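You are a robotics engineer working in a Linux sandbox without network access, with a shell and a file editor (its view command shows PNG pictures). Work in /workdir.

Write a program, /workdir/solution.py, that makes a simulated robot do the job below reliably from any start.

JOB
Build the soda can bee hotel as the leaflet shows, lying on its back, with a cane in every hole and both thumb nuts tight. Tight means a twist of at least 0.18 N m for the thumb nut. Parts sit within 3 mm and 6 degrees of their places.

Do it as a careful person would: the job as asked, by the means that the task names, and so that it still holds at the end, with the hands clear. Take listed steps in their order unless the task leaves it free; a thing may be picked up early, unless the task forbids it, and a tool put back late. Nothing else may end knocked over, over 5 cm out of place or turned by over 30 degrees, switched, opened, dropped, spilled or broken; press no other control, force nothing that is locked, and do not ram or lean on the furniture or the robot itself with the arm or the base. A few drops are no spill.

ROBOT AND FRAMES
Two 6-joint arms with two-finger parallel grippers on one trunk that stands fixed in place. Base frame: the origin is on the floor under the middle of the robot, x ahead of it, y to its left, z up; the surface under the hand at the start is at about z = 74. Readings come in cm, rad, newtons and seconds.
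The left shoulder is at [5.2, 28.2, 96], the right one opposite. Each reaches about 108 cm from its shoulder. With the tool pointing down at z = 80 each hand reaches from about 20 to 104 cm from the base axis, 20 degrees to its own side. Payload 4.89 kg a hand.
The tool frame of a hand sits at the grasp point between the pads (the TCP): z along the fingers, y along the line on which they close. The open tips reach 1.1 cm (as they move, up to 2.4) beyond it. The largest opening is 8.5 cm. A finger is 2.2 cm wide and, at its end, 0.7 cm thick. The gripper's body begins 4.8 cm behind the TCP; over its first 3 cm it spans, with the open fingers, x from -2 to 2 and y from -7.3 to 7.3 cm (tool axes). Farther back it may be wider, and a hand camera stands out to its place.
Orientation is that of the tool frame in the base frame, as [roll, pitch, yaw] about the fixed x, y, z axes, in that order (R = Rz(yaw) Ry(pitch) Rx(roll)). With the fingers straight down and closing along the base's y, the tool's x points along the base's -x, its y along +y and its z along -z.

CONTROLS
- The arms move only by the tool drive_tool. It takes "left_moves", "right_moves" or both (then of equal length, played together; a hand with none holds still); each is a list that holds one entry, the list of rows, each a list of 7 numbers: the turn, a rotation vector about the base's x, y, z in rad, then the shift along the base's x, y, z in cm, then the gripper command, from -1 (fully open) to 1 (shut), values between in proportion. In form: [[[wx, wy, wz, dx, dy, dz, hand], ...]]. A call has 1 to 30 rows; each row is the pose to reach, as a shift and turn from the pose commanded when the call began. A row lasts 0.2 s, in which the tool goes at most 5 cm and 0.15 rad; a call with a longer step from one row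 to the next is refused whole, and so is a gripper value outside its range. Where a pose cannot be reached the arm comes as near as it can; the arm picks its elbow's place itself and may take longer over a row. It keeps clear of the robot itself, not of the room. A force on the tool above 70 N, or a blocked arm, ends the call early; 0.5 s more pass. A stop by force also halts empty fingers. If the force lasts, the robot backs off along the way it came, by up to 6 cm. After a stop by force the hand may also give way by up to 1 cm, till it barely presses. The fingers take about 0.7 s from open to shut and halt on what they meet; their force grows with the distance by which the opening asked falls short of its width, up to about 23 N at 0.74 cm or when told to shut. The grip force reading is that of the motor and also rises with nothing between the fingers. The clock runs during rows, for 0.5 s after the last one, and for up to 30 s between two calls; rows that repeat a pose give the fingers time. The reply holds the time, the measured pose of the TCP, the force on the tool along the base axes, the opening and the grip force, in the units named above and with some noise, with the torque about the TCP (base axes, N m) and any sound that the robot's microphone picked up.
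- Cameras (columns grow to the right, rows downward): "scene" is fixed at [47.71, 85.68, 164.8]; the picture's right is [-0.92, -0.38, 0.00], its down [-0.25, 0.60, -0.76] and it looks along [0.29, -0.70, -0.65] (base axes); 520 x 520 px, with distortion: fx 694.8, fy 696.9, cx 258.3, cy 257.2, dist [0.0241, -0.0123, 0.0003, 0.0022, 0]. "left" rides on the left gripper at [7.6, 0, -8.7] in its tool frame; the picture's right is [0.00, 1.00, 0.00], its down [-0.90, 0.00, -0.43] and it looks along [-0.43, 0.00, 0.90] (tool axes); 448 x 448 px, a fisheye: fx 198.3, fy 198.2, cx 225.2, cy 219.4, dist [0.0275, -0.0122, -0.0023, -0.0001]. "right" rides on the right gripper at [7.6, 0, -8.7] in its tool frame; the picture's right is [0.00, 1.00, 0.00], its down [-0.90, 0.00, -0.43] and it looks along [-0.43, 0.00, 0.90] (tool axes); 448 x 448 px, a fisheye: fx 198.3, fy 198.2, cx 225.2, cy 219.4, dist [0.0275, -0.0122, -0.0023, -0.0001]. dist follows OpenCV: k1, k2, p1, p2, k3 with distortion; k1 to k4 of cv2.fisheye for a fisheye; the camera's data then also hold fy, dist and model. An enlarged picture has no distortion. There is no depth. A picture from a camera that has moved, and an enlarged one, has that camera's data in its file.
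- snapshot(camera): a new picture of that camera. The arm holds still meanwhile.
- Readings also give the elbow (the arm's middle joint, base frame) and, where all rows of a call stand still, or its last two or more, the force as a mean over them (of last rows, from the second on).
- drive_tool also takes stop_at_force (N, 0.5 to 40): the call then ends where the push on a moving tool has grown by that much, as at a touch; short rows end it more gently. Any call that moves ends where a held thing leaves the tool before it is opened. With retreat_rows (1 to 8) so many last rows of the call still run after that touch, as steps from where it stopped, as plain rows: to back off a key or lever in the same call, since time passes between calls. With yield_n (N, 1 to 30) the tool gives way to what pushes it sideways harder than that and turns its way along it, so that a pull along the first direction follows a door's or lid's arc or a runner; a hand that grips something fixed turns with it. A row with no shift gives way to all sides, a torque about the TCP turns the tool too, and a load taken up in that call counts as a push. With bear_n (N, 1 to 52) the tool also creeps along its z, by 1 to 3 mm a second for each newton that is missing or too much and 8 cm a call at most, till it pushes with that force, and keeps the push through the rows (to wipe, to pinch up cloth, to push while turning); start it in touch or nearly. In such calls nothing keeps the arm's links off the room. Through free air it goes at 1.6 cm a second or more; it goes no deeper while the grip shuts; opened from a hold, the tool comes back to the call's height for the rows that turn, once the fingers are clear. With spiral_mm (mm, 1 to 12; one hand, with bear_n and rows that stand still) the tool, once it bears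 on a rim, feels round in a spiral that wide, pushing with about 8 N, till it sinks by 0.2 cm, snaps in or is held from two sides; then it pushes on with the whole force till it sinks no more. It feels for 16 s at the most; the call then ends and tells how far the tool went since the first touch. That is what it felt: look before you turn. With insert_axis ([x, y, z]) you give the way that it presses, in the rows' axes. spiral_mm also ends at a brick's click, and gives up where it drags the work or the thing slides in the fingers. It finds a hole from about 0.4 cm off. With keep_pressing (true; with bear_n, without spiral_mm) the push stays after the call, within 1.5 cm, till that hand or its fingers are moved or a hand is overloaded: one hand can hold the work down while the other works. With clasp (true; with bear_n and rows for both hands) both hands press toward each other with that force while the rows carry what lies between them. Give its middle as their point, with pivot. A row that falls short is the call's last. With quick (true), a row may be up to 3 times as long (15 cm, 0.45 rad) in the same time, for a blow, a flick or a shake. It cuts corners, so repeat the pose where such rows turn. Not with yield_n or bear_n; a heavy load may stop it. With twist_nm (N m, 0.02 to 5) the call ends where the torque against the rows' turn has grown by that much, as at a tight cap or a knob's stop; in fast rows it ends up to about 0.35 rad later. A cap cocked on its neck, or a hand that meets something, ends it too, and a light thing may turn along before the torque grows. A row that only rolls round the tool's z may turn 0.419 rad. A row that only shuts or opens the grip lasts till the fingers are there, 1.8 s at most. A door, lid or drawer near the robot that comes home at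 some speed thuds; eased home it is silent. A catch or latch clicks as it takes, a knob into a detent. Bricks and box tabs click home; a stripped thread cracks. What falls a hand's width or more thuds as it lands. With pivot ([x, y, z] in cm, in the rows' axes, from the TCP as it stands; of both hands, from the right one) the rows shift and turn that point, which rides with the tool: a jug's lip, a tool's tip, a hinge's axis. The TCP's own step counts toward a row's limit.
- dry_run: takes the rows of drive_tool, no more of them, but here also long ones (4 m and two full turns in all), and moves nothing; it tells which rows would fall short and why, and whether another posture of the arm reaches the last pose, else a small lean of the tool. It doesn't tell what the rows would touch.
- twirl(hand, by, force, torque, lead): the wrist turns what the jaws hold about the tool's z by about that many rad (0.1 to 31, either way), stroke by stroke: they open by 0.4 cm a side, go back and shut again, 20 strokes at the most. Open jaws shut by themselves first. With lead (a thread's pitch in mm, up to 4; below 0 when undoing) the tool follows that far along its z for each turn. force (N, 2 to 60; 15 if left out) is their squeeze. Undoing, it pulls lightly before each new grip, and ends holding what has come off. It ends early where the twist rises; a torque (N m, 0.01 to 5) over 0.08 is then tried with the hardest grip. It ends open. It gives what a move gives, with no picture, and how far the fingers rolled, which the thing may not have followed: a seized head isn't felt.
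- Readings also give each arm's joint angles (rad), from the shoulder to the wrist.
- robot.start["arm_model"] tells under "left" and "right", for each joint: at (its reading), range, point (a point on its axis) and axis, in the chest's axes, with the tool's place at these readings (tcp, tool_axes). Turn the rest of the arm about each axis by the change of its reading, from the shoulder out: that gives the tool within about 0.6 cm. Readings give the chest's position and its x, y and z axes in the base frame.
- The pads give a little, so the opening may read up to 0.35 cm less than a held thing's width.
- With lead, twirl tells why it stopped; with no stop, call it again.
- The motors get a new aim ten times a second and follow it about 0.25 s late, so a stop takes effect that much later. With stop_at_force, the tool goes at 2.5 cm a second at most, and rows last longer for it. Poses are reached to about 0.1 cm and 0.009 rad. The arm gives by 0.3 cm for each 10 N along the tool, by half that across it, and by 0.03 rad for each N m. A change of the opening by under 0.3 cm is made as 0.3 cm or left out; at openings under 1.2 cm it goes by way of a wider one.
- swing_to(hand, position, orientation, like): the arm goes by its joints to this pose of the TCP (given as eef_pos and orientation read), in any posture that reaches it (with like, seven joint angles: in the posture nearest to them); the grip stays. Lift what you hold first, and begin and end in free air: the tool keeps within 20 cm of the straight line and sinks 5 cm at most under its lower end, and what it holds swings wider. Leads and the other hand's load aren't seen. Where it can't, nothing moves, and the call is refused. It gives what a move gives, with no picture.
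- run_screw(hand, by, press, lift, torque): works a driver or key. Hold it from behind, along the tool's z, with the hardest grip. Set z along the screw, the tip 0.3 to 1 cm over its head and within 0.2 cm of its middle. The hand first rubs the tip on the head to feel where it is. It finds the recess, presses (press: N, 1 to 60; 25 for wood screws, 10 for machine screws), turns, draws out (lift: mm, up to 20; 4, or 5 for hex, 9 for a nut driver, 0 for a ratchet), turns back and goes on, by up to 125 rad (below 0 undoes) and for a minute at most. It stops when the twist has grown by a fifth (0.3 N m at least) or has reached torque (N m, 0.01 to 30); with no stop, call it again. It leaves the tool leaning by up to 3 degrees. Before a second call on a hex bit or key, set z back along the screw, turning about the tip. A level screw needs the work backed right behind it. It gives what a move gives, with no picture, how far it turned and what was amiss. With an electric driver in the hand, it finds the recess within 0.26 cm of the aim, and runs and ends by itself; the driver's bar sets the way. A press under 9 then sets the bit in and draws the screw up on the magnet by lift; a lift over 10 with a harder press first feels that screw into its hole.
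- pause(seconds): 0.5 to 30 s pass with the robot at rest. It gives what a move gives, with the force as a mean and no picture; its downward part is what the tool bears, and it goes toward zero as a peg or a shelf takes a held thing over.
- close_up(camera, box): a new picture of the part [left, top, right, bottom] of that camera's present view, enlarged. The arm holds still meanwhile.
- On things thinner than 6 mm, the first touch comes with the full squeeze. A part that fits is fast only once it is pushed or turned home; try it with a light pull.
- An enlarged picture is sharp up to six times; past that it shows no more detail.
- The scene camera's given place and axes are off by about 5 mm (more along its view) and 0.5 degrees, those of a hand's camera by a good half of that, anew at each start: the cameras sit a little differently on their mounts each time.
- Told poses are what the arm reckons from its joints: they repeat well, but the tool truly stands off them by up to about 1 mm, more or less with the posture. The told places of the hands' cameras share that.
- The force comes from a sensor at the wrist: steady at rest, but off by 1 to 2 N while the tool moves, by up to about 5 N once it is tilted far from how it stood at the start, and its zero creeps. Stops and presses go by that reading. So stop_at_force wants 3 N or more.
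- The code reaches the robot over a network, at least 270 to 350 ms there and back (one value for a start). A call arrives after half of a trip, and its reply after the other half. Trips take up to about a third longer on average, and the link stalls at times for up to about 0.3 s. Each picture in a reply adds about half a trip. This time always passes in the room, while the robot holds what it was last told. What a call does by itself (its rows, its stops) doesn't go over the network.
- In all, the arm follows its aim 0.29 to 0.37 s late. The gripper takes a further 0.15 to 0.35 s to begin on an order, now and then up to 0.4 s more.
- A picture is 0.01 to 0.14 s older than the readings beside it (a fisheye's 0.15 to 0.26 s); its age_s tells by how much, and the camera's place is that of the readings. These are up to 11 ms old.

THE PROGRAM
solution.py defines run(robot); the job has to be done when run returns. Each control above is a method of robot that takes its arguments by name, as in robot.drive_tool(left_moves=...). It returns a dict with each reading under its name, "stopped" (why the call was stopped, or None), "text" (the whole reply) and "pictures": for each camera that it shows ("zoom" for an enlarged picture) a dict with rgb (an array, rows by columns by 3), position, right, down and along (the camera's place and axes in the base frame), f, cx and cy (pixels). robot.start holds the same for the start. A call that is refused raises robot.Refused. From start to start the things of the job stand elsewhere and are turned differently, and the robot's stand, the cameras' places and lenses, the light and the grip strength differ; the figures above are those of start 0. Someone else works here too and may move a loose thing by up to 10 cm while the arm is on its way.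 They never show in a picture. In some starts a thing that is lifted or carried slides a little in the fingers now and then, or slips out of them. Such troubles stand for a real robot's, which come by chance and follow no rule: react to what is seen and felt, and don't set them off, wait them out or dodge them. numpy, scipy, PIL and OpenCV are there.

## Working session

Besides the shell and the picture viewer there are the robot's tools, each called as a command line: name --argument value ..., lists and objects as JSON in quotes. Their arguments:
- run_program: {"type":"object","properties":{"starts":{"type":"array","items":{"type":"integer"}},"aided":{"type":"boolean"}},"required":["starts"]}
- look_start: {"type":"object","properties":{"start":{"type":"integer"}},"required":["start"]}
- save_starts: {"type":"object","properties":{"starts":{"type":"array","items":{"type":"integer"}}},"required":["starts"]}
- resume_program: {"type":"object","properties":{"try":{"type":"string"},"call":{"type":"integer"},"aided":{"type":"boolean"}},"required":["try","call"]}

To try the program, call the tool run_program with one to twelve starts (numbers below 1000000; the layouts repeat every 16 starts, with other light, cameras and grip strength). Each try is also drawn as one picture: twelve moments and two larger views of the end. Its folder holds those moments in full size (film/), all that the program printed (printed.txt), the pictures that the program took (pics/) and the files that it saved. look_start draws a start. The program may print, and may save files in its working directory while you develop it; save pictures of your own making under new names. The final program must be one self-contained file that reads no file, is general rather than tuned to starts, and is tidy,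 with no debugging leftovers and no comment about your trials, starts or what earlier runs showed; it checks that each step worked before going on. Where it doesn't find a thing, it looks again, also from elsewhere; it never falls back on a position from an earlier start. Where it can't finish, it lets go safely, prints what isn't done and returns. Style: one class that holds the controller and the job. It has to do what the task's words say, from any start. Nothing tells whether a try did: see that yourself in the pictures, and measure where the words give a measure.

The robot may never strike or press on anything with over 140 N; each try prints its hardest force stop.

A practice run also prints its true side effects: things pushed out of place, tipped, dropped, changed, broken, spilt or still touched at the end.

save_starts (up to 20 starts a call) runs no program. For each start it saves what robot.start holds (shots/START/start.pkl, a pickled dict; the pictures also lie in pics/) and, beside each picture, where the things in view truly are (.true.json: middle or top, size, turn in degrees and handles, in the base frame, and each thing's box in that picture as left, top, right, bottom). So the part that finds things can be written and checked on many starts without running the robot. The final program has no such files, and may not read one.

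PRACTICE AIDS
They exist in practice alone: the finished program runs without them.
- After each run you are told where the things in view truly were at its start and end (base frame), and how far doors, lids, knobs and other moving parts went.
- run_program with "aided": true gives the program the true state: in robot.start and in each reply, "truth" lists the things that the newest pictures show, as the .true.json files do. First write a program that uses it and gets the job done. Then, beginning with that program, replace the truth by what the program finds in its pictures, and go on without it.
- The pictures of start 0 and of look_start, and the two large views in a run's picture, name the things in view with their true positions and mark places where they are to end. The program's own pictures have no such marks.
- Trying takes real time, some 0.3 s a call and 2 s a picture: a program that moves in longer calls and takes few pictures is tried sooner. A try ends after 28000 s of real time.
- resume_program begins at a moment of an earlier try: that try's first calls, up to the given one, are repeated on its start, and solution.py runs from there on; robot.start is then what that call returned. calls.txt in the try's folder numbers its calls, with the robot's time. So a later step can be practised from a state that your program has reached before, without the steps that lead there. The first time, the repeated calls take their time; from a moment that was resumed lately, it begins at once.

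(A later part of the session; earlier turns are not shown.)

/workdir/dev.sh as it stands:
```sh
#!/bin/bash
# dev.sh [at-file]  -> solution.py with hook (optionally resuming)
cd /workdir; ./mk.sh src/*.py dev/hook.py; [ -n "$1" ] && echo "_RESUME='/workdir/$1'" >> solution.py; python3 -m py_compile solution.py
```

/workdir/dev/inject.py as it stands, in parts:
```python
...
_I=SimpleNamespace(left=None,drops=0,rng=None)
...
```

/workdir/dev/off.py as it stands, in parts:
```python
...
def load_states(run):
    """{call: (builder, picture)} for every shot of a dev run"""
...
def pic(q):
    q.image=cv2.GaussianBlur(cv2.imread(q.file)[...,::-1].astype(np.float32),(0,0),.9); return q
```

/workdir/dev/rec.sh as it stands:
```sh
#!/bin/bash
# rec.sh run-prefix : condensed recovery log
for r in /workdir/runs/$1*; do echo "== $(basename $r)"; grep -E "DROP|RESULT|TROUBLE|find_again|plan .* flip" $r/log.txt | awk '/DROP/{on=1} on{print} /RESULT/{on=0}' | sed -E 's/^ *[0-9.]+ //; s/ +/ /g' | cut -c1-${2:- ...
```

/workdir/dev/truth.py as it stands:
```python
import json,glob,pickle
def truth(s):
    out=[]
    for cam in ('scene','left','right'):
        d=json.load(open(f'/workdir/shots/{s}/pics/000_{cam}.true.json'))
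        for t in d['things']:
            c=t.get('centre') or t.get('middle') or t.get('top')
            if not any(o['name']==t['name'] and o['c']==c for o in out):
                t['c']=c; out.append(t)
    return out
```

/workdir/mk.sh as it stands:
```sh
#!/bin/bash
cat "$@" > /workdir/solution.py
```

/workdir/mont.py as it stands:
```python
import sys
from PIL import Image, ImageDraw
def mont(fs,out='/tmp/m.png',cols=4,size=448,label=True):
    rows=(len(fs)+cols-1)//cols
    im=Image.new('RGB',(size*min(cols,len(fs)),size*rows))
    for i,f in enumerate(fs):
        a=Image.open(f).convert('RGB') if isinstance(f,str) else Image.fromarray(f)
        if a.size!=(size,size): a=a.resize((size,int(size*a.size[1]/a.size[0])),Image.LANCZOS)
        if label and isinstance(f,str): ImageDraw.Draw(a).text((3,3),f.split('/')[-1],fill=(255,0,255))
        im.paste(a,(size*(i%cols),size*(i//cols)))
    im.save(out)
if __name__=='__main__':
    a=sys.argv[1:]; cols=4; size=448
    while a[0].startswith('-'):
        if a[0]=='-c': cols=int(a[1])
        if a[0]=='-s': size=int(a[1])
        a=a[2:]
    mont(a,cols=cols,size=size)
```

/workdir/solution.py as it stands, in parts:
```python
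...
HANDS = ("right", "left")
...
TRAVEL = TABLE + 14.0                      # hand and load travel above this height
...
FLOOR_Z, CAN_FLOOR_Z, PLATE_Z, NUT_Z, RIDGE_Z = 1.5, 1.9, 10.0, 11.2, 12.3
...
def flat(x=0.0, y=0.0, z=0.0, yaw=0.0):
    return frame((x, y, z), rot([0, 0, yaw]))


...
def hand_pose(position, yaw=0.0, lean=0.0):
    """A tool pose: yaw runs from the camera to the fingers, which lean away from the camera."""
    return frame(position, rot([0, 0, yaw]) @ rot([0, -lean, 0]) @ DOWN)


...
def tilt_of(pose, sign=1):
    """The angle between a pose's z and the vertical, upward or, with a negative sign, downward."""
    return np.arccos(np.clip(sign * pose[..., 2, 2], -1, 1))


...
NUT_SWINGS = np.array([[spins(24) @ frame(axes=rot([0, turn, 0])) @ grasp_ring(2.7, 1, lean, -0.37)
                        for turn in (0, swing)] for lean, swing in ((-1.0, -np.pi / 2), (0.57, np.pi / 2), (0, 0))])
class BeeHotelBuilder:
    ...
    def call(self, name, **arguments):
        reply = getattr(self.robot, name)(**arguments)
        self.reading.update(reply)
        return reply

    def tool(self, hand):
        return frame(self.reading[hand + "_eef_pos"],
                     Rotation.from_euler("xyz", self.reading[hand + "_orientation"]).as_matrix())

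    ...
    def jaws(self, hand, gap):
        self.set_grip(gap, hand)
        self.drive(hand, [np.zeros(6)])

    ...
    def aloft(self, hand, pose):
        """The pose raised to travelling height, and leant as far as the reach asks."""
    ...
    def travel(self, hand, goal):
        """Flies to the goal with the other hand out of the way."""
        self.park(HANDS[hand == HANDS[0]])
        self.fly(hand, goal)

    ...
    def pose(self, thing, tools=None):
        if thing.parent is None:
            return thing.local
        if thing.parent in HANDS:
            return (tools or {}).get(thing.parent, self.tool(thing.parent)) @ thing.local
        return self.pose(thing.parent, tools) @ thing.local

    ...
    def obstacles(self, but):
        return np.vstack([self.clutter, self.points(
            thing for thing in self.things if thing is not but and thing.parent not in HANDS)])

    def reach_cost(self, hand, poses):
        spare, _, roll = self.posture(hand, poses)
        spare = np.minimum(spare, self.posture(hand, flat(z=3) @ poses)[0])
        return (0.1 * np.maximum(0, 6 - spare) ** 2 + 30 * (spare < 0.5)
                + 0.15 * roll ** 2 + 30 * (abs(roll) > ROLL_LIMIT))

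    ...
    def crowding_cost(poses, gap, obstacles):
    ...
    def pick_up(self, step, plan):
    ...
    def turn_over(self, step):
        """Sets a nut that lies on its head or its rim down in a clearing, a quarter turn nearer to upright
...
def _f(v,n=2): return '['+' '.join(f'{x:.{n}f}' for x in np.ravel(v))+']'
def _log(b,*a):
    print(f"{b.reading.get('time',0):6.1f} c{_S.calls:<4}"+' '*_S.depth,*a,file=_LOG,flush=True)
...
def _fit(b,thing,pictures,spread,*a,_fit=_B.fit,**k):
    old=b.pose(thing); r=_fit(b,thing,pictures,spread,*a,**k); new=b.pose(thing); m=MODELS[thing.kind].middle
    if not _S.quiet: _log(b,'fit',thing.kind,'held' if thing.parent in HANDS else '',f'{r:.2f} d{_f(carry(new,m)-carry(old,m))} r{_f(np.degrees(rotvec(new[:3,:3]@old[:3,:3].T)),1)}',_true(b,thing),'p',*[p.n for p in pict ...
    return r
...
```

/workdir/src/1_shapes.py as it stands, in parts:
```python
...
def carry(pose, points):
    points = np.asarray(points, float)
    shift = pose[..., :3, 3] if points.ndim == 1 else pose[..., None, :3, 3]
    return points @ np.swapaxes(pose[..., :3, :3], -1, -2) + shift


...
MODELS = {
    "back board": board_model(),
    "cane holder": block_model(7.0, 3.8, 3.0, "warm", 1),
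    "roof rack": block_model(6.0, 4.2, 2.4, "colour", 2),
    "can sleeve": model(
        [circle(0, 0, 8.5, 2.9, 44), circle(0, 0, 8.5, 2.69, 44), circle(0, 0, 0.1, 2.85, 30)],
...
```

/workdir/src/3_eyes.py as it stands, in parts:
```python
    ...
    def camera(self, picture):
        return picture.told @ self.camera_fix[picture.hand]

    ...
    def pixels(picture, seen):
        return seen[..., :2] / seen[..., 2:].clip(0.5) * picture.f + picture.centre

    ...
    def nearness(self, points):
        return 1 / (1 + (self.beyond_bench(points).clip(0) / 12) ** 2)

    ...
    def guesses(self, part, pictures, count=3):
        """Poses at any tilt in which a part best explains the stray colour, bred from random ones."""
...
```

```bash
cd /workdir; grep -v -E "roll|spin" runs/028_start25/log.txt | cut -c1-165 | head -100
```

```text
 336.1 c159  fit_part == thumb nut
 336.1 c159   turn_over 
 336.1 c159    take 
 346.1 c162     fit thumb nut  0.79 d[0.07 0.07 -0.01] r[0.0 -0.4 0.0] err[0.02 0.10 -0.02] tilt180 p 161
 352.6 c163     move r at[75.62 -26.30 78.58] F[-0.4 -0.5 2.6] Mz-0.06 gap4.59 q6 0.83 off[-0.01 -0.07 -0.01] 0.4deg 
 352.6 c164     fit thumb nut  0.91 d[-0.06 -0.02 -0.05] r[-0.7 0.2 -0.0] err[-0.04 0.08 -0.08] tilt180 p 163
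 356.1 c165     move r at[75.62 -26.19 76.30] F[0.3 -0.8 3.2] Mz0.02 gap4.59 q6 0.84 off[0.03 0.03 -0.05] 0.4deg 
 357.8 c166     jaws 1.5 r at[75.63 -26.19 76.31] F[0.4 -1.2 3.5] Mz0.00 gap2.75 q6 0.84 f36.7
 359.9 c168    fit thumb nut held 0.96 d[-0.02 0.04 0.01] r[-0.3 -0.0 0.1] err[0.00 0.03 -0.10] tilt180 p 167
 359.9 c168    fit thumb nut held 0.96 d[-0.02 0.05 -0.02] r[-0.4 -0.0 0.1] err[-0.00 0.04 -0.12] tilt180 p 167
 373.1 c170    move r at[70.22 -23.08 77.93] F[0.8 0.4 -0.6] Mz-0.09 gap2.55 q6 0.96 off[-0.03 -0.03 -0.01] 0.1deg 
 376.7 c171    move r at[70.23 -23.04 77.14] F[1.1 0.0 2.7] Mz-0.13 gap2.55 q6 0.96 off[-0.02 0.01 0.20] 0.1deg 
 378.5 c172    jaws 4.6 r at[70.24 -23.00 76.92] F[0.7 -0.1 0.1] Mz-0.06 gap4.59 q6 0.96 f0.0
 380.7 c173    inspect 
 395.6 c179     fit thumb nut  0.80 d[-0.06 0.07 -0.23] r[0.3 0.3 -0.8] err[-0.06 -0.06 0.04] tilt90 p 174 176 178
 395.6 c179     fit thumb nut  0.81 d[-0.00 -0.00 -0.00] r[-0.1 -0.1 -0.0] err[-0.06 -0.06 0.04] tilt90 p 174 176 178
 395.6 c179     fit thumb nut  0.52 d[0.23 -0.21 -0.28] r[0.8 0.8 -0.3] err[0.22 -0.34 -0.01] tilt90 p 174 176 178
 395.6 c179     fit thumb nut  0.54 d[0.01 0.01 -0.02] r[-0.1 -0.1 -0.3] err[0.23 -0.33 -0.03] tilt90 p 174 176 178
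 395.6 c179   turn_over 
 395.6 c179    take 
 405.4 c182     fit thumb nut  0.83 d[-0.00 0.06 -0.02] r[0.2 0.2 -0.7] err[-0.06 -0.00 0.01] tilt90 p 181
 411.7 c183     move r at[72.57 -25.30 79.90] F[0.3 0.2 3.6] Mz0.06 gap4.59 q6 0.39 off[-0.00 0.06 0.02] 0.2deg 
 411.7 c184     fit thumb nut  0.90 d[0.01 -0.03 -0.05] r[0.5 0.5 -0.0] err[-0.05 -0.04 -0.04] tilt90 p 183
 415.3 c185     move r at[72.62 -25.40 77.17] F[-0.1 0.3 3.8] Mz0.03 gap4.59 q6 0.39 off[0.02 0.01 0.03] 0.3deg 
 417.0 c186     jaws 1.5 r at[72.59 -25.42 77.08] F[0.4 0.4 3.6] Mz0.07 gap2.58 q6 0.38 f36.9
 419.2 c188    fit thumb nut held 0.86 d[-0.02 -0.00 0.01] r[0.3 0.6 0.4] err[-0.06 0.08 -0.07] tilt90 p 187
 419.2 c188    fit thumb nut held 0.80 d[-0.07 0.03 -0.13] r[-0.8 -0.7 0.1] err[-0.11 0.11 -0.21] tilt90 p 187
 431.9 c190    move r at[70.28 -23.07 77.65] F[0.5 0.0 -0.9] Mz-0.04 gap2.58 q6 0.97 off[0.03 -0.02 -0.02] 0.3deg 
 435.5 c191    move r at[70.23 -23.09 76.72] F[0.9 0.3 -1.1] Mz-0.08 gap2.58 q6 0.96 off[-0.02 -0.04 0.05] 0.5deg 
 437.2 c192    jaws 4.6 r at[70.23 -23.09 76.73] F[0.6 0.5 -0.6] Mz-0.07 gap4.59 q6 0.96 f0.1
 439.5 c193    inspect 
 454.3 c199     fit thumb nut  0.90 d[-0.02 -0.00 -0.24] r[0.4 -1.3 0.0] err[0.01 -0.00 0.02] tilt0 p 194 196 198
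 454.3 c199     fit thumb nut  0.91 d[-0.00 0.00 0.00] r[0.4 0.1 0.0] err[0.01 0.00 0.03] tilt0 p 194 196 198
 454.3 c199     fit thumb nut  0.51 d[-0.04 -0.00 0.12] r[0.3 -1.4 0.0] err[-0.00 -0.00 0.38] tilt0 p 194 196 198
 454.3 c199     fit thumb nut  0.52 d[-0.01 -0.00 0.01] r[0.3 -0.5 0.0] err[-0.01 -0.00 0.39] tilt0 p 194 196 198
 454.3 c199   plan thumb nut right cost 0.7 lean -0 at[0.0 0.0 2.9] flip False toolz[0.00 0.00 -1.00]
 454.3 c199   take 
 460.1 c201    fit thumb nut  0.91 d[-0.02 0.01 0.03] r[0.0 -0.0 -0.0] err[-0.01 0.01 0.03] tilt0 p 200
 466.5 c202    move r at[71.51 -24.39 78.65] F[0.6 -0.7 0.5] Mz0.00 gap4.59 q6 0.07 off[0.02 0.00 0.02] 0.1deg 
 466.5 c203    fit thumb nut  0.84 d[-0.02 0.02 0.00] r[0.0 -0.0 -0.0] err[-0.02 0.03 0.00] tilt0 p 202
 469.5 c204    move r at[71.51 -24.39 76.89] F[0.6 -1.2 1.0] Mz0.00 gap4.59 q6 0.07 off[0.03 -0.02 -0.01] 0.1deg 
 471.4 c205    jaws 1.5 r at[71.51 -24.39 76.90] F[0.8 -1.0 1.1] Mz0.00 gap2.55 q6 0.07 f36.6
 473.6 c207   fit thumb nut held 0.91 d[0.03 -0.02 -0.03] r[-0.0 2.1 -0.0] err[-0.02 0.03 -0.03] tilt0 p 206
 473.6 c207   fit thumb nut held 0.93 d[0.09 -0.02 -0.10] r[-0.0 1.8 -0.0] err[0.04 0.03 -0.10] tilt0 p 206
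 473.6 c207   set_in 
 476.1 c208    move r at[71.46 -24.26 90.90] F[-0.1 -1.2 0.1] Mz-0.01 gap1.50 q6 0.07 off[0.86 -16.60 -0.03] 10.8deg stopped in row 6 (right hand): the held thing le
 476.1 c210    !! TROUBLE set_in the thumb nut has slipped out
 476.1 c210  recover 
 478.8 c211   jaws 2.5 r at[71.46 -24.25 90.90] F[0.2 -1.3 -0.6] Mz-0.02 gap2.48 q6 0.07 f0.0
 481.0 c212   survey 
 499.1 c225   fit back board  0.85 d[0.01 -0.01 0.00] r[-0.0 0.0 0.0] err[-0.04 0.01 -0.10] tilt0 p 213 214 216
 499.1 c225   fit roof rack  0.95 d[0.01 -0.02 0.00] r[-0.0 -0.0 -0.0]  p 213 214 216
 499.1 c225   fit cane holder  0.70 d[0.03 -0.02 0.01] r[0.0 0.0 -0.0] err[0.03 0.03 -0.10] tilt0 p 213 214 216
 499.1 c225   fit thumb nut  0.84 d[-0.01 -0.02 -0.01] r[0.0 -0.0 0.0] err[-0.01 0.07 -0.10] tilt0 p 213 214 216
 499.1 c225   search thumb nut True [76.1 -32.5 74.0] err[0.08 -0.21 -0.57] tilt90
 499.1 c225   fit thumb nut  0.25 d[-0.14 0.09 -0.02] r[4.8 -2.3 0.0] err[-5.44 24.72 10.51] tilt90 p 213 214 216
 499.1 c225   fit thumb nut  0.00 d[-0.00 0.00 -0.00] r[0.0 0.0 0.0] err[-4.52 7.93 -0.60] tilt90 p 213 214 216
 499.1 c225   fit thumb nut  0.64 d[-0.02 0.01 0.05] r[-6.6 -3.5 0.0] err[0.07 -0.20 -0.51] tilt90 p 213 214 216
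 499.1 c225   fit thumb nut  0.70 d[-0.07 0.07 -0.11] r[-0.8 3.4 -3.4] err[0.16 -0.33 -0.41] tilt90 p 213 214 216
 499.1 c225   fit thumb nut  0.73 d[-0.12 0.21 0.01] r[-24.6 -20.1 7.4] err[-0.10 0.13 -0.04] tilt90 p 213 214 216
 499.1 c225   fit thumb nut  0.43 d[0.33 -0.14 0.20] r[-1.0 30.6 6.3] err[12.23 39.77 1.28] tilt0 p 213 214 216
 499.1 c225   inspect 
 525.7 c232    fit thumb nut  0.26 d[0.15 -0.20 0.07] r[8.5 3.1 0.2] err[0.21 -0.40 -0.44] tilt90 p 227 229 231
 525.7 c232    fit thumb nut  0.31 d[0.00 0.01 -0.03] r[0.5 -1.2 -0.0] err[0.22 -0.39 -0.47] tilt90 p 227 229 231
 525.7 c232    fit thumb nut  0.28 d[0.09 -0.10 0.51] r[-8.2 -10.3 0.7] err[0.15 -0.30 -0.01] tilt90 p 227 229 231
 525.7 c232    fit thumb nut  0.28 d[0.00 -0.00 0.01] r[-0.3 -0.2 -0.0] err[0.16 -0.30 0.01] tilt90 p 227 229 231
 525.7 c232   misfit thumb nut 56.94
 525.7 c232   inspect 
 545.1 c239    fit thumb nut  0.84 d[0.04 -0.14 0.09] r[-13.3 -10.9 3.9] err[-0.06 -0.02 0.05] tilt90 p 234 236 238
 545.1 c239    fit thumb nut  0.80 d[-0.00 -0.00 0.01] r[-0.3 -0.3 -0.2] err[-0.06 -0.02 0.06] tilt90 p 234 236 238
 545.1 c239    fit thumb nut  0.38 d[0.05 -0.21 -0.02] r[-0.4 -2.0 4.7] err[-0.05 -0.08 -0.05] tilt90 p 234 236 238
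 545.1 c239    fit thumb nut  0.41 d[0.01 0.01 0.01] r[0.0 0.0 0.0] err[-0.04 -0.08 -0.05] tilt90 p 234 236 238
 545.1 c239   misfit thumb nut 56.00
 545.1 c239   find_again True None at[75.9 -32.3 75.4] axis[0.63 -0.78 0.01] err[-0.06 -0.02 0.06] tilt90
 545.1 c239  fit_part == thumb nut
 545.1 c239   turn_over 
 545.1 c239    take 
 555.0 c242     fit thumb nut  0.90 d[0.01 0.04 -0.02] r[0.8 0.6 -0.2] err[-0.05 0.02 0.04] tilt90 p 241
 561.0 c243     move r at[77.09 -33.66 79.96] F[0.5 -0.5 3.5] Mz0.01 gap4.62 q6 0.38 off[0.02 0.01 0.06] 0.2deg 
 561.0 c244     fit thumb nut  0.91 d[0.02 -0.01 -0.06] r[0.1 0.1 0.6] err[-0.04 0.01 -0.01] tilt90 p 243
 564.5 c245     move r at[77.08 -33.67 77.16] F[-0.2 0.4 3.4] Mz0.01 gap4.62 q6 0.37 off[-0.02 0.01 0.00] 0.3deg 
 566.3 c246     jaws 1.5 r at[77.08 -33.67 77.17] F[0.3 0.2 3.7] Mz0.05 gap2.58 q6 0.37 f35.4
 568.5 c248    fit thumb nut held 0.90 d[-0.03 0.01 0.01] r[0.3 0.1 -0.2] err[-0.06 0.01 -0.02] tilt90 p 247
 568.5 c248    fit thumb nut held 0.90 d[-0.05 0.03 -0.06] r[0.3 -0.0 -0.3] err[-0.08 0.03 -0.09] tilt90 p 247
 581.1 c250    move r at[70.29 -23.03 77.72] F[1.1 0.3 -0.8] Mz-0.09 gap2.58 q6 0.96 off[0.04 0.02 0.05] 0.2deg 
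 585.0 c251    move r at[70.23 -23.09 76.65] F[0.9 0.6 -0.9] Mz-0.09 gap2.58 q6 0.96 off[-0.02 -0.04 -0.02] 0.4deg 
 586.5 c252    jaws 4.6 r at[70.23 -23.09 76.65] F[0.7 0.5 -0.5] Mz-0.07 gap4.59 q6 0.96 f0.2
 588.8 c253    inspect 
 603.7 c259     fit thumb nut  0.88 d[0.01 0.04 -0.11] r[0.1 -1.3 -0.0] err[-0.03 -0.00 0.06] tilt0 p 254 256 258
 603.7 c259     fit thumb nut  0.89 d[-0.00 0.00 0.00] r[0.0 0.0 0.0] err[-0.03 -0.00 0.06] tilt0 p 254 256 258
 603.7 c259     fit thumb nut  0.48 d[-0.00 0.03 0.21] r[-1.5 -0.2 -0.0] err[-0.04 -0.01 0.38] tilt0 p 254 256 258
 603.7 c259     fit thumb nut  0.50 d[-0.00 0.00 0.03] r[0.1 -0.3 0.0] err[-0.04 -0.00 0.41] tilt0 p 254 256 258
 603.7 c259   plan thumb nut right cost 0.7 lean -0 at[0.0 0.0 2.9] flip False toolz[0.00 0.00 -1.00]
 603.7 c259   take 
 609.5 c261    fit thumb nut  0.98 d[-0.04 -0.01 0.02] r[0.0 -0.0 0.0] err[-0.07 -0.01 0.02] tilt0 p 260
 616.0 c262    move r at[71.56 -24.40 78.58] F[0.0 -1.3 1.2] Mz0.00 gap4.59 q6 0.06 off[0.03 0.01 -0.04] 0.4deg 
 616.0 c263    fit thumb nut  0.95 d[0.02 0.01 -0.01] r[-0.0 -0.0 0.0] err[-0.05 0.00 -0.01] tilt0 p 262
 619.0 c264    move r at[71.52 -24.38 76.90] F[0.7 -0.7 1.2] Mz-0.01 gap4.59 q6 0.05 off[-0.03 0.02 0.01] 0.4deg 
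 620.8 c265    jaws 1.5 r at[71.52 -24.37 76.91] F[0.7 -0.4 1.3] Mz-0.01 gap2.58 q6 0.06 f36.6
 623.0 c267   fit thumb nut held 0.85 d[0.04 -0.02 -0.04] r[0.0 2.4 -0.0] err[-0.04 -0.00 -0.05] tilt0 p 266
```

View /workdir/runs/028_start25/film.png

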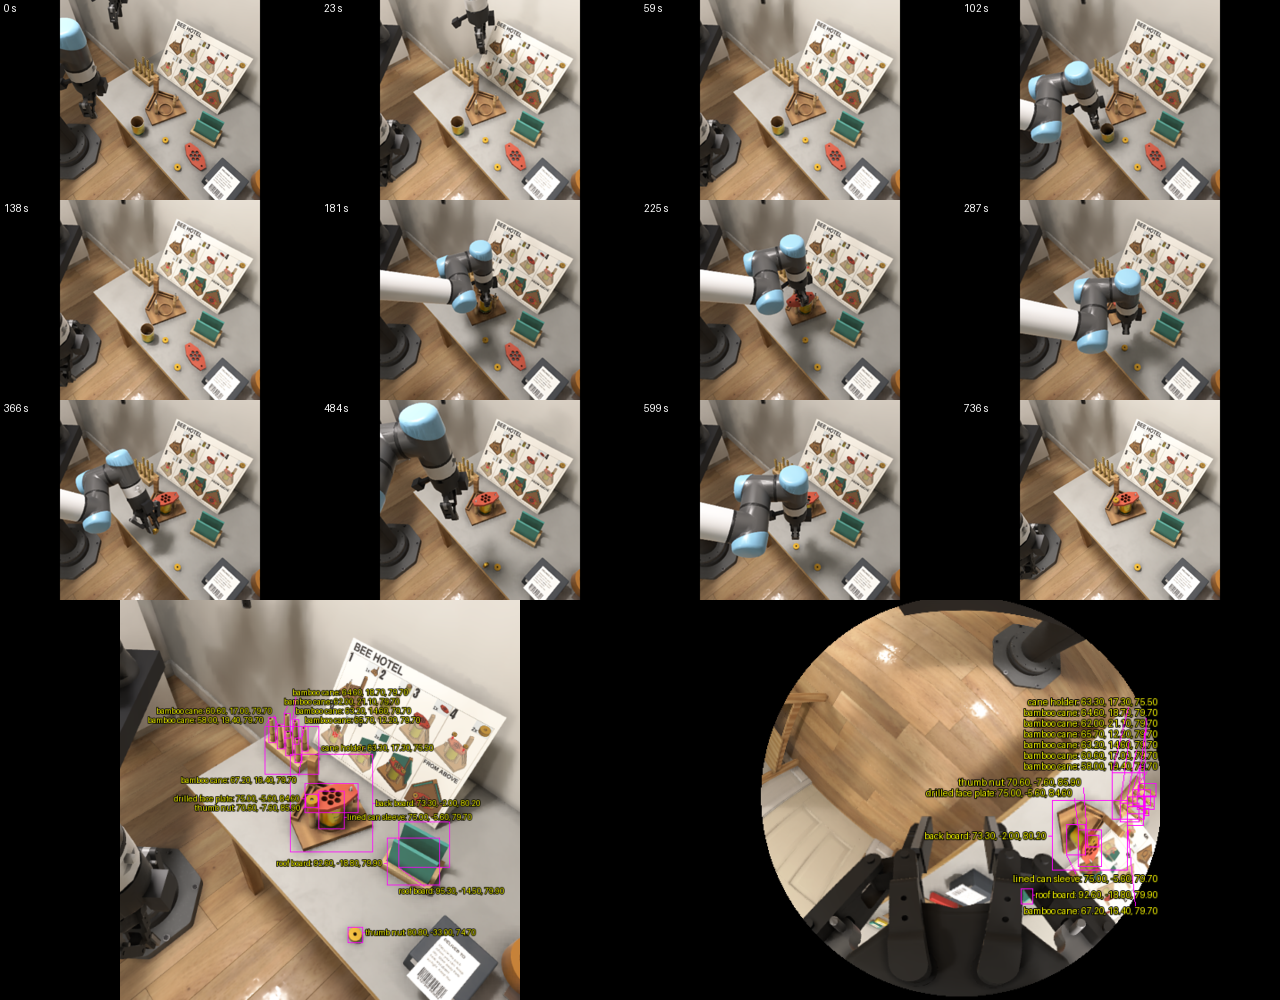

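```bash
cd /workdir; dev/rec.sh 025 150 | grep -v -E "roof|can sleeve" | awk '/==/{print;next} {buf=buf $0 "\n"} /RESULT/{ if ($0 ~ /FAILED/) printf "%s", buf; buf=""}' | head -70; tail -5 runs/025_start4/solution.py
```

```text
== 025_start11
c247 DROP thumb nut [66.0 -1.1 90.6]
c251 !! TROUBLE set_in the thumb nut has slipped out
c274 find_again True None at[69.3 -1.9 74.4] axis[0.02 0.02 -1.00] 
c274 plan thumb nut right cost 186.0 lean -0 at[0.0 0.0 2.9] flip False toolz[-0.02 -0.02 1.00]
c274 !! TROUBLE take the thumb nut lies where the fingers cannot take it
c294 find_again True None at[69.3 -1.9 74.5] axis[0.01 -0.02 -1.00] 
c294 plan thumb nut right cost 183.7 lean -0 at[0.0 0.0 2.9] flip False toolz[-0.01 0.02 1.00]
c294 !! TROUBLE take the thumb nut lies where the fingers cannot take it
c314 find_again True None at[69.3 -1.9 74.5] axis[0.00 0.00 1.00] 
c314 plan thumb nut left cost 0.7 lean -0 at[0.0 0.0 2.9] flip False toolz[0.00 0.00 -1.00]
c486 !! TROUBLE screw the thumb nut does not tighten
c486 RESULT thumb nut FAILED 4
== 025_start14
== 025_start4
== 025_start5
c344 find_again True None at[89.4 -26.2 79.8] axis[0.00 0.00 1.00] err[0.02 -0.10 -0.11] tilt0
c420 find_again True None at[84.5 -13.0 77.3] axis[0.81 -0.51 -0.27] err[-0.09 -0.05 -0.01] tilt75
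c440 find_again True None at[84.5 -13.0 77.3] axis[0.82 -0.51 -0.27] err[-0.08 -0.05 -0.01] tilt75
c460 find_again True None at[84.5 -13.0 77.3] axis[0.81 -0.51 -0.27] err[-0.08 -0.05 -0.02] tilt75
c96 DROP face plate [79.0 -6.9 90.4]
c100 !! TROUBLE set_in the face plate has slipped out
c122 find_again True None at[78.2 -11.3 79.9] axis[0.05 0.92 -0.40] err[-0.04 0.02 -0.03] tilt67
c122 plan face plate right cost 19.5 lean 23 at[-0.5 0.0 2.5] flip True toolz[-0.11 0.71 -0.70]
c128 !! TROUBLE take the way to the face plate is blocked
c150 find_again True None at[78.2 -11.3 79.9] axis[0.05 0.92 -0.39] err[-0.05 0.02 -0.02] tilt67
c150 plan face plate right cost 18.8 lean 23 at[-0.5 0.0 2.5] flip True toolz[-0.11 0.71 -0.69]
c156 !! TROUBLE take the way to the face plate is blocked
c178 find_again True None at[78.1 -11.3 79.9] axis[0.05 0.92 -0.40] err[-0.06 0.02 -0.02] tilt67
c178 plan face plate right cost 17.6 lean 23 at[-0.5 0.0 2.5] flip True toolz[-0.11 0.71 -0.70]
c184 !! TROUBLE take the way to the face plate is blocked
c184 RESULT face plate FAILED 4
== 025_start6
c355 find_again True None at[78.4 -3.6 80.8] axis[0.36 0.93 -0.00] err[-0.03 0.05 -0.08] tilt90
c382 find_again True None at[78.1 -3.4 80.8] axis[0.35 0.94 -0.00] err[-0.09 0.09 -0.07] tilt90
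c409 find_again True None at[78.0 -3.3 80.8] axis[0.34 0.94 -0.00] err[-0.04 0.04 -0.09] tilt90
c451 find_again True None at[82.1 -25.5 79.8] axis[0.00 0.00 1.00] err[-0.10 0.04 -0.09] tilt0
c72 find_again True back board at[80.5 0.1 79.7] axis[-0.00 0.00 1.00] err[-0.04 -0.07 -0.05] tilt0
c82 DROP face plate [78.9 -7.4 90.3]
c86 !! TROUBLE set_in the face plate has slipped out
c108 find_again True None at[75.2 -15.8 74.6] axis[0.00 0.00 1.00] err[-0.09 0.08 0.00] tilt0
c108 plan face plate left cost 1.0 lean 11 at[0.3 -0.0 2.4] flip False toolz[0.04 -0.19 -0.98]
c121 DROP face plate [80.4 0.2 90.3]
c123 !! TROUBLE set_in the way to the face plate's seat is blocked
c152 find_again False None at[0.0 0.0 -73.4] axis[0.00 0.00 1.00] err[-80.40 -0.10 -159.70] tilt9
c186 find_again False None at[0.0 0.0 -73.4] axis[0.00 0.00 1.00] err[-80.40 -0.10 -159.70] tilt9
c212 find_again False None at[0.0 0.0 -73.4] axis[0.00 0.00 1.00] err[-80.40 -0.10 -159.70] tilt9
c212 !! TROUBLE recover cannot find the face plate
c239 find_again False None at[0.0 0.0 -73.4] axis[0.00 0.00 1.00] err[-80.40 -0.10 -159.70] tilt9
c266 find_again True None at[80.3 0.1 86.2] axis[-0.08 -0.13 0.99] err[-0.07 -0.05 -0.13] tilt9
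c266 plan face plate left cost 1.1 lean 11 at[-0.3 0.0 2.4] flip False toolz[0.07 -0.07 -1.00]
c278 !! TROUBLE set_in the back board is not where it was
c278 RESULT face plate FAILED 4
== 025_start7
c217 DROP thumb nut [75.1 0.8 90.5]
c221 !! TROUBLE set_in the thumb nut has slipped out
c256 find_again False None at[0.0 0.0 -73.1] axis[0.00 0.00 1.00] err[-67.20 0.00 -148.00] tilt0
c290 find_again False None at[0.0 0.0 -73.1] axis[0.00 0.00 1.00] err[-67.20 0.00 -148.00] tilt0
c325 find_again False None at[0.0 0.0 -73.1] axis[0.00 0.00 1.00] err[-67.20 0.00 -148.00] tilt0
c325 !! TROUBLE recover cannot find the thumb nut
c359 find_again False None at[0.0 0.0 -73.1] axis[0.00 0.00 1.00] err[-67.20 0.00 -148.00] tilt0
c393 find_again False None at[0.0 0.0 -73.1] axis[0.00 0.00 1.00] err[-67.20 0.00 -148.00] tilt0
c427 find_again False None at[0.0 0.0 -73.1] axis[0.00 0.00 1.00] err[-67.20 0.00 -148.00] tilt0
c427 !! TROUBLE recover cannot find the thumb nut
c461 find_again False None at[0.0 0.0 -73.1] axis[0.00 0.00 1.00] err[-67.20 0.00 -148.00] tilt0
c495 find_again False None at[0.0 0.0 -73.1] axis[0.00 0.00 1.00] err[-67.20 0.00 -148.00] tilt0
c529 find_again False None at[0.0 0.0 -73.1] axis[0.00 0.00 1.00] err[-67.20 0.00 -148.00] tilt0
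c529 !! TROUBLE recover cannot find the thumb nut
c529 RESULT thumb nut FAILED 4
== 025_start8
    finally: del b.recover; globals()['_dump']=dump
_B.do_step=_do2
_TRIES=2
_PLAN=lambda r:[('can sleeve',0,1),('face plate',0,2),('thumb nut',int(r.integers(2)),2),('roof board',0,1),('roof board',1,1)]
_TRIES=3
```

```bash
cd /workdir; cat dev/t_lost.py; sed -n '/DROP thumb nut \[75.1/,/find_again/p' runs/025_start7/log.txt | cut -c1-150 | head -50
```

```text
"""offline test of guesses on every recovery survey of the given runs"""
exec(open('/workdir/dev/off.py').read())
import re
_NAME={'can sleeve':'lined can sleeve','face plate':'drilled face plate','thumb nut':'thumb nut','cane':'bamboo cane','roof board':'roof board'}
def desc(b,t):
    p=b.pose(t); return f"{np.round(carry(p,MODELS[t.kind].middle),1)} tilt {np.degrees(tilt_of(p)):.0f}"
def cases(run):
    L=open(run+'/log.txt').read().splitlines(); st=load_states(run); kind=None; rec=False
    for i,l in enumerate(L):
        m=re.search(r'fit_part == (.*)',l)
        if m: kind=m.group(1).strip(); first=True
        if re.search(r'c\d+ +survey',l) and kind and first:
            c=int(re.search(r'c(\d+)',l).group(1)); ks=[k for k in sorted(st) if k>=c][:8]; first=False
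            if len(ks)==8: yield kind,ks,st
def lost(b,kind):
    """true place of the part that no model accounts for"""
    T=[o for o in b.reading['truth'] if o['name']==_NAME[kind]]
    known=[carry(b.pose(t),MODELS[kind].middle) for t in b.things if t.kind==kind]
    return max(T,key=lambda o:min(norm(k-o['centre']) for k in known)) if T else None
def one(job):
    run,n=job; kind,ks,st=list(cases(run))[n]
    P=[pic(st[k][1]) for k in ks]; b=st[ks[-1]][0]
    parts=[t for t in b.things if t.kind==kind and t.parent is None and t.local[2,3]<0]
    if not parts: return f'{run} c{ks[0]} carried'
    part=parts[-1]; T=[]
    for k in ks:
        b.reading=st[k][0].reading; o=lost(b,kind)
        if o: T.append(o)
    known=[carry(b.pose(t),MODELS[kind].middle) for t in b.things if t.kind==kind]
    o=max(T,key=lambda o:min(norm(k-o['centre']) for k in known))
    t0=time.time(); G=b.guesses(part,P); out=[f"{run.split('/')[-1]} c{ks[0]} {kind} true {o['centre']} tilt {o['tilt']} ({time.time()-t0:.0f}s)"]
    for part.local in G:
        d=desc(b,part); s=b.fit(part,P,np.repeat([.3,.3/MODELS[kind].radius],3)); e=norm(carry(part.local,MODELS[kind].middle)-o['centre'])
        out.append(f"    {'*' if e<.7 else ' '} {d} -> {desc(b,part)} {s:.2f}")
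    return '\n'.join(out)
if __name__=='__main__':
    from multiprocessing import Pool
    jobs=[(r,n) for a in sys.argv[1:] for r in sorted(glob.glob('/workdir/runs/'+a+'*')) for n in range(len(list(cases(r))))]
    for s in Pool(2).imap(one,jobs): print(s,flush=True)
 476.7 c217    DROP thumb nut [75.1 0.8 90.5]
 480.3 c219    move r at[75.13 0.72 90.51] F[-0.6 -0.2 0.3] Mz0.01 gap1.44 q6 0.06 off[0.00 -0.04 -0.01] 0.4deg held thing left
 480.3 c221    !! TROUBLE set_in the thumb nut has slipped out
 480.3 c221  recover 
 482.7 c222   jaws 2.4 r at[75.13 0.73 90.51] F[-0.5 -0.3 0.1] Mz0.00 gap2.45 q6 0.06 f0.1
 484.9 c223   survey 
 503.2 c236   fit back board  0.76 d[0.00 -0.01 -0.02] r[-0.0 -0.0 -0.2] err[0.03 -0.10 -0.07] tilt0 p 224 225 227
 503.2 c236   fit roof rack  0.79 d[-0.02 -0.01 0.00] r[-0.0 -0.0 0.4]  p 224 225 227
 503.2 c236   fit cane holder  0.78 d[-0.00 0.01 -0.04] r[-0.0 0.0 0.1]  p 224 225 227
 503.2 c236   fit thumb nut  0.79 d[-0.00 -0.01 -0.01] r[0.0 -0.0 -0.0] err[0.11 -0.13 -0.17] tilt0 p 224 225 227
 503.2 c236   search thumb nut True [100.8 6.0 74.0] err[27.25 9.80 -11.20] tilt0
 503.2 c236   fit thumb nut  0.28 d[0.03 0.22 -0.22] r[-0.1 0.6 -0.0] err[1.76 4.77 -0.25] tilt0 p 224 225 227
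 503.2 c236   fit thumb nut  0.00 d[-0.00 0.00 -0.00] r[-0.0 -0.1 -0.0] err[-2.23 -26.57 -0.01] tilt0 p 224 225 227
 503.2 c236   fit thumb nut  0.51 d[0.04 0.02 -0.02] r[0.4 -3.8 -0.0] err[27.31 9.83 -11.22] tilt0 p 224 225 227
 503.2 c236   fit thumb nut  0.51 d[-0.27 0.12 0.26] r[3.0 11.0 2.9] err[28.70 -0.95 -10.06] tilt0 p 224 225 227
 503.2 c236   fit thumb nut  0.57 d[-0.57 -0.02 -0.15] r[-29.5 -1.9 -12.0] err[25.34 9.49 -9.19] tilt0 p 224 225 227
 503.2 c236   fit thumb nut  0.75 d[-0.48 -0.10 -0.20] r[-27.6 -7.9 -12.2] err[25.38 9.46 -9.01] tilt0 p 224 225 227
 503.2 c236   inspect 
 525.8 c242    fit thumb nut  0.42 d[-0.01 -0.18 0.35] r[5.7 -1.3 2.1] err[25.37 9.27 -8.67] tilt0 p 237 239 241
 525.8 c242    fit thumb nut  0.43 d[-0.01 -0.00 0.01] r[0.6 -0.4 0.2] err[25.36 9.26 -8.66] tilt0 p 237 239 241
 525.8 c242    fit thumb nut  0.33 d[0.13 0.00 0.30] r[-7.9 10.3 -1.9] err[25.62 9.48 -9.09] tilt0 p 237 239 241
 525.8 c242    fit thumb nut  0.33 d[-0.00 -0.01 -0.01] r[-0.0 0.1 -0.0] err[25.62 9.47 -9.11] tilt0 p 237 239 241
 525.8 c242   misfit thumb nut 53.75
 525.8 c242   inspect 
 544.6 c249    fit thumb nut  0.25 d[-0.00 -0.24 -0.48] r[3.9 7.8 0.3] err[27.27 9.61 -11.70] tilt0 p 244 246 248
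 544.6 c249    fit thumb nut  0.26 d[0.00 -0.00 -0.00] r[0.1 0.1 0.0] err[27.28 9.61 -11.70] tilt0 p 244 246 248
 544.6 c249    fit thumb nut  0.27 d[-0.31 -0.26 -0.20] r[2.8 10.1 0.3] err[27.00 9.55 -11.02] tilt0 p 244 246 248
 544.6 c249    fit thumb nut  0.28 d[-0.01 0.03 -0.02] r[1.3 2.0 -0.0] err[27.00 9.58 -11.05] tilt0 p 244 246 248
 544.6 c249   misfit thumb nut 57.91
 544.6 c249   inspect 
 563.5 c256    fit thumb nut  0.42 d[0.19 0.05 0.71] r[-9.7 -0.1 -3.8] err[25.53 9.50 -8.48] tilt0 p 251 253 255
 563.5 c256    fit thumb nut  0.41 d[-0.00 0.00 0.03] r[0.2 -1.0 0.1] err[25.53 9.50 -8.45] tilt0 p 251 253 255
 563.5 c256    fit thumb nut  0.47 d[0.05 -0.12 0.42] r[-1.2 -3.5 -1.2] err[25.23 9.30 -8.41] tilt0 p 251 253 255
 563.5 c256    fit thumb nut  0.46 d[-0.00 0.00 0.00] r[-0.1 -0.0 -0.0] err[25.23 9.30 -8.40] tilt0 p 251 253 255
 563.5 c256   misfit thumb nut 53.48
 563.5 c256   find_again False None at[0.0 0.0 -73.1] axis[0.00 0.00 1.00] err[-67.20 0.00 -148.00] tilt0
```

```bash
cd /workdir; cat > /tmp/v.py <<'E'
exec(open('/workdir/dev/off.py').read())
st=load_states('runs/025_start7')
ks=[k for k in sorted(st) if k>=223][:8]; P=[pic(st[k][1]) for k in ks]; b=st[ks[-1]][0]
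part=[t for t in b.things if t.kind=='thumb nut' and t.local[2,3]<0][0]
true=np.array([73.55,-3.8,85.9])
G=b.guesses(part,P,6)
for g in G: print(np.round(carry(g,MODELS[part.kind].middle),1), b.nearness(g[:3,3]))
rows=[[],[]]
for p in P:
    u,v=b.pixels(p,carry(inv(b.camera(p)),true)); print(p.n,u,v,p.image.shape)
    if 0<u<p.image.shape[1] and 0<v<p.image.shape[0]:
        M=np.array([[2.5,0,150-2.5*u],[0,2.5,150-2.5*v]])
        rows[0].append(cv2.warpAffine(p.image[...,::-1].clip(0,255).astype(np.uint8),M,(300,300)))
        rows[1].append(cv2.cvtColor(cv2.warpAffine(np.uint8((p.colours['stray']*p.clear+.35).clip(0,1)*255),M,(300,300)),cv2.COLOR_GRAY2BGR))
cv2.imwrite('/tmp/m.png',np.vstack([np.hstack(r) for r in rows]))
E
timeout 200 python3 /tmp/v.py
```

```text
[73.7 -3.9 86.3] 1.0
[73.6 -3.9 86.1] 1.0
[73.7 -3.9 86.1] 1.0
[73.6 -4.  86. ] 1.0
[73.7 -3.9 86.1] 1.0
[73.7 -3.9 86. ] 1.0
224 655.0409656343691 298.6229823318818 (448, 448, 3)
225 300.72571457587776 298.8851895381404 (448, 448, 3)
227 403.11063551017446 276.7454032510384 (448, 448, 3)
228 48.51071306139152 274.81359129641856 (448, 448, 3)
231 51.181258562485766 291.8470477622686 (448, 448, 3)
232 -303.8623105720763 289.69718160000616 (448, 448, 3)
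234 304.3108123845486 280.2116869717019 (448, 448, 3)
235 -40.37376911289692 279.1848932292509 (448, 448, 3)
```

View /tmp/m.png

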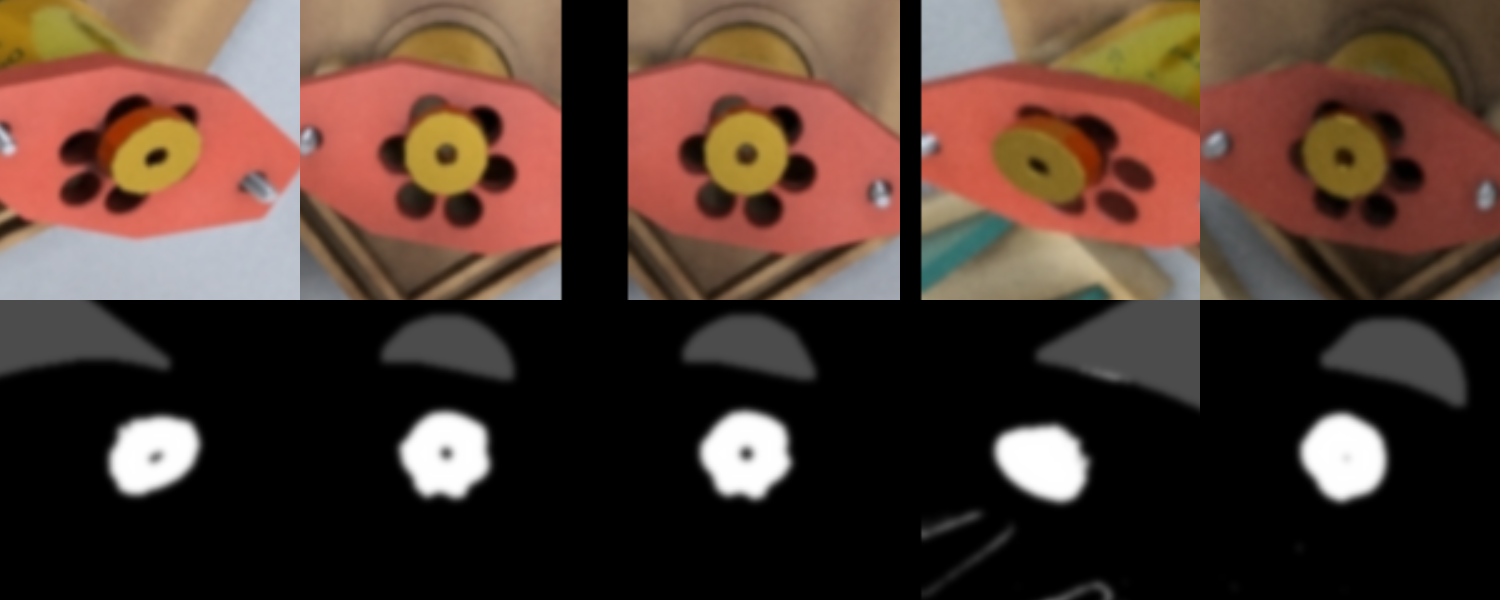

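```bash
cd /workdir; cat > dev/tumble.py <<'E'

# ---- development only (after inject.py): tumble nuts on purpose, and skip the screwing
def _tumble(b,s):
    nut=s.part; pose=b.pose(nut); obstacles=b.obstacles(nut); r=_I.rng
    picks=flat(*carry(pose,(0,0,.9)))@NUT_SWINGS[0,0]
    costs=np.array([b.crowding_cost(picks,4.6,obstacles)+b.reach_cost(h,picks) for h in HANDS])
    i,j=np.unravel_index(costs.argmin(),costs.shape); h=HANDS[i]
    if costs.min()>10: return
    drops=s.drops; s.drops=0; b.pick_up(s,SimpleNamespace(cost=0,hand=h,flip=np.eye(4),grasp=inv(pose)@picks[j])); s.drops=drops
    at=pose[:3,3]+r.uniform(0,1)*((b.pose(s.on)@s.seat)[:3,3]-pose[:3,3])
    poses=np.array([hand_pose(at,y,1.05) for y in np.arange(12)*np.pi/6]); poses[:,2,3]=TRAVEL
    goal=poses[b.reach_cost(h,poses).argmin()]
    b.travel(h,b.aloft(h,goal)); b.jaws(h,4.6); _log(b,'DROP tumbled',_f(b.tool(h)[:3,3],1)); b.call('pause',seconds=1)
    raise RuntimeError('tumbled')
def _fit6(b,s,_fit=_B.fit_part):
    if s.kind=='thumb nut':
        s.__dict__.setdefault('tumbles',2*(s is b.steps[2]))
        if s.tumbles and s.part.parent is None:
            for _ in range(3):
                if tilt_of(b.pose(s.part))>1: b.turn_over(s)
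            if tilt_of(b.pose(s.part))<.2: s.tumbles-=1; _tumble(b,s)
        s.seat[2,3]=NUT_Z+.6
    _fit(b,s)
_B.fit_part=_fit6
_B.spin_down=lambda b,h:None
_B.screw=lambda b,h,s:b.jaws(h,3.9)
_PLAN=lambda r:[('can sleeve',0,0),('face plate',0,3),('thumb nut',0,0),('thumb nut',1,1)]
_TRIES=5
E
./dev.sh; cat dev/inject.py dev/tumble.py >> solution.py; python3 -m py_compile solution.py
```

```text
(no output)
```

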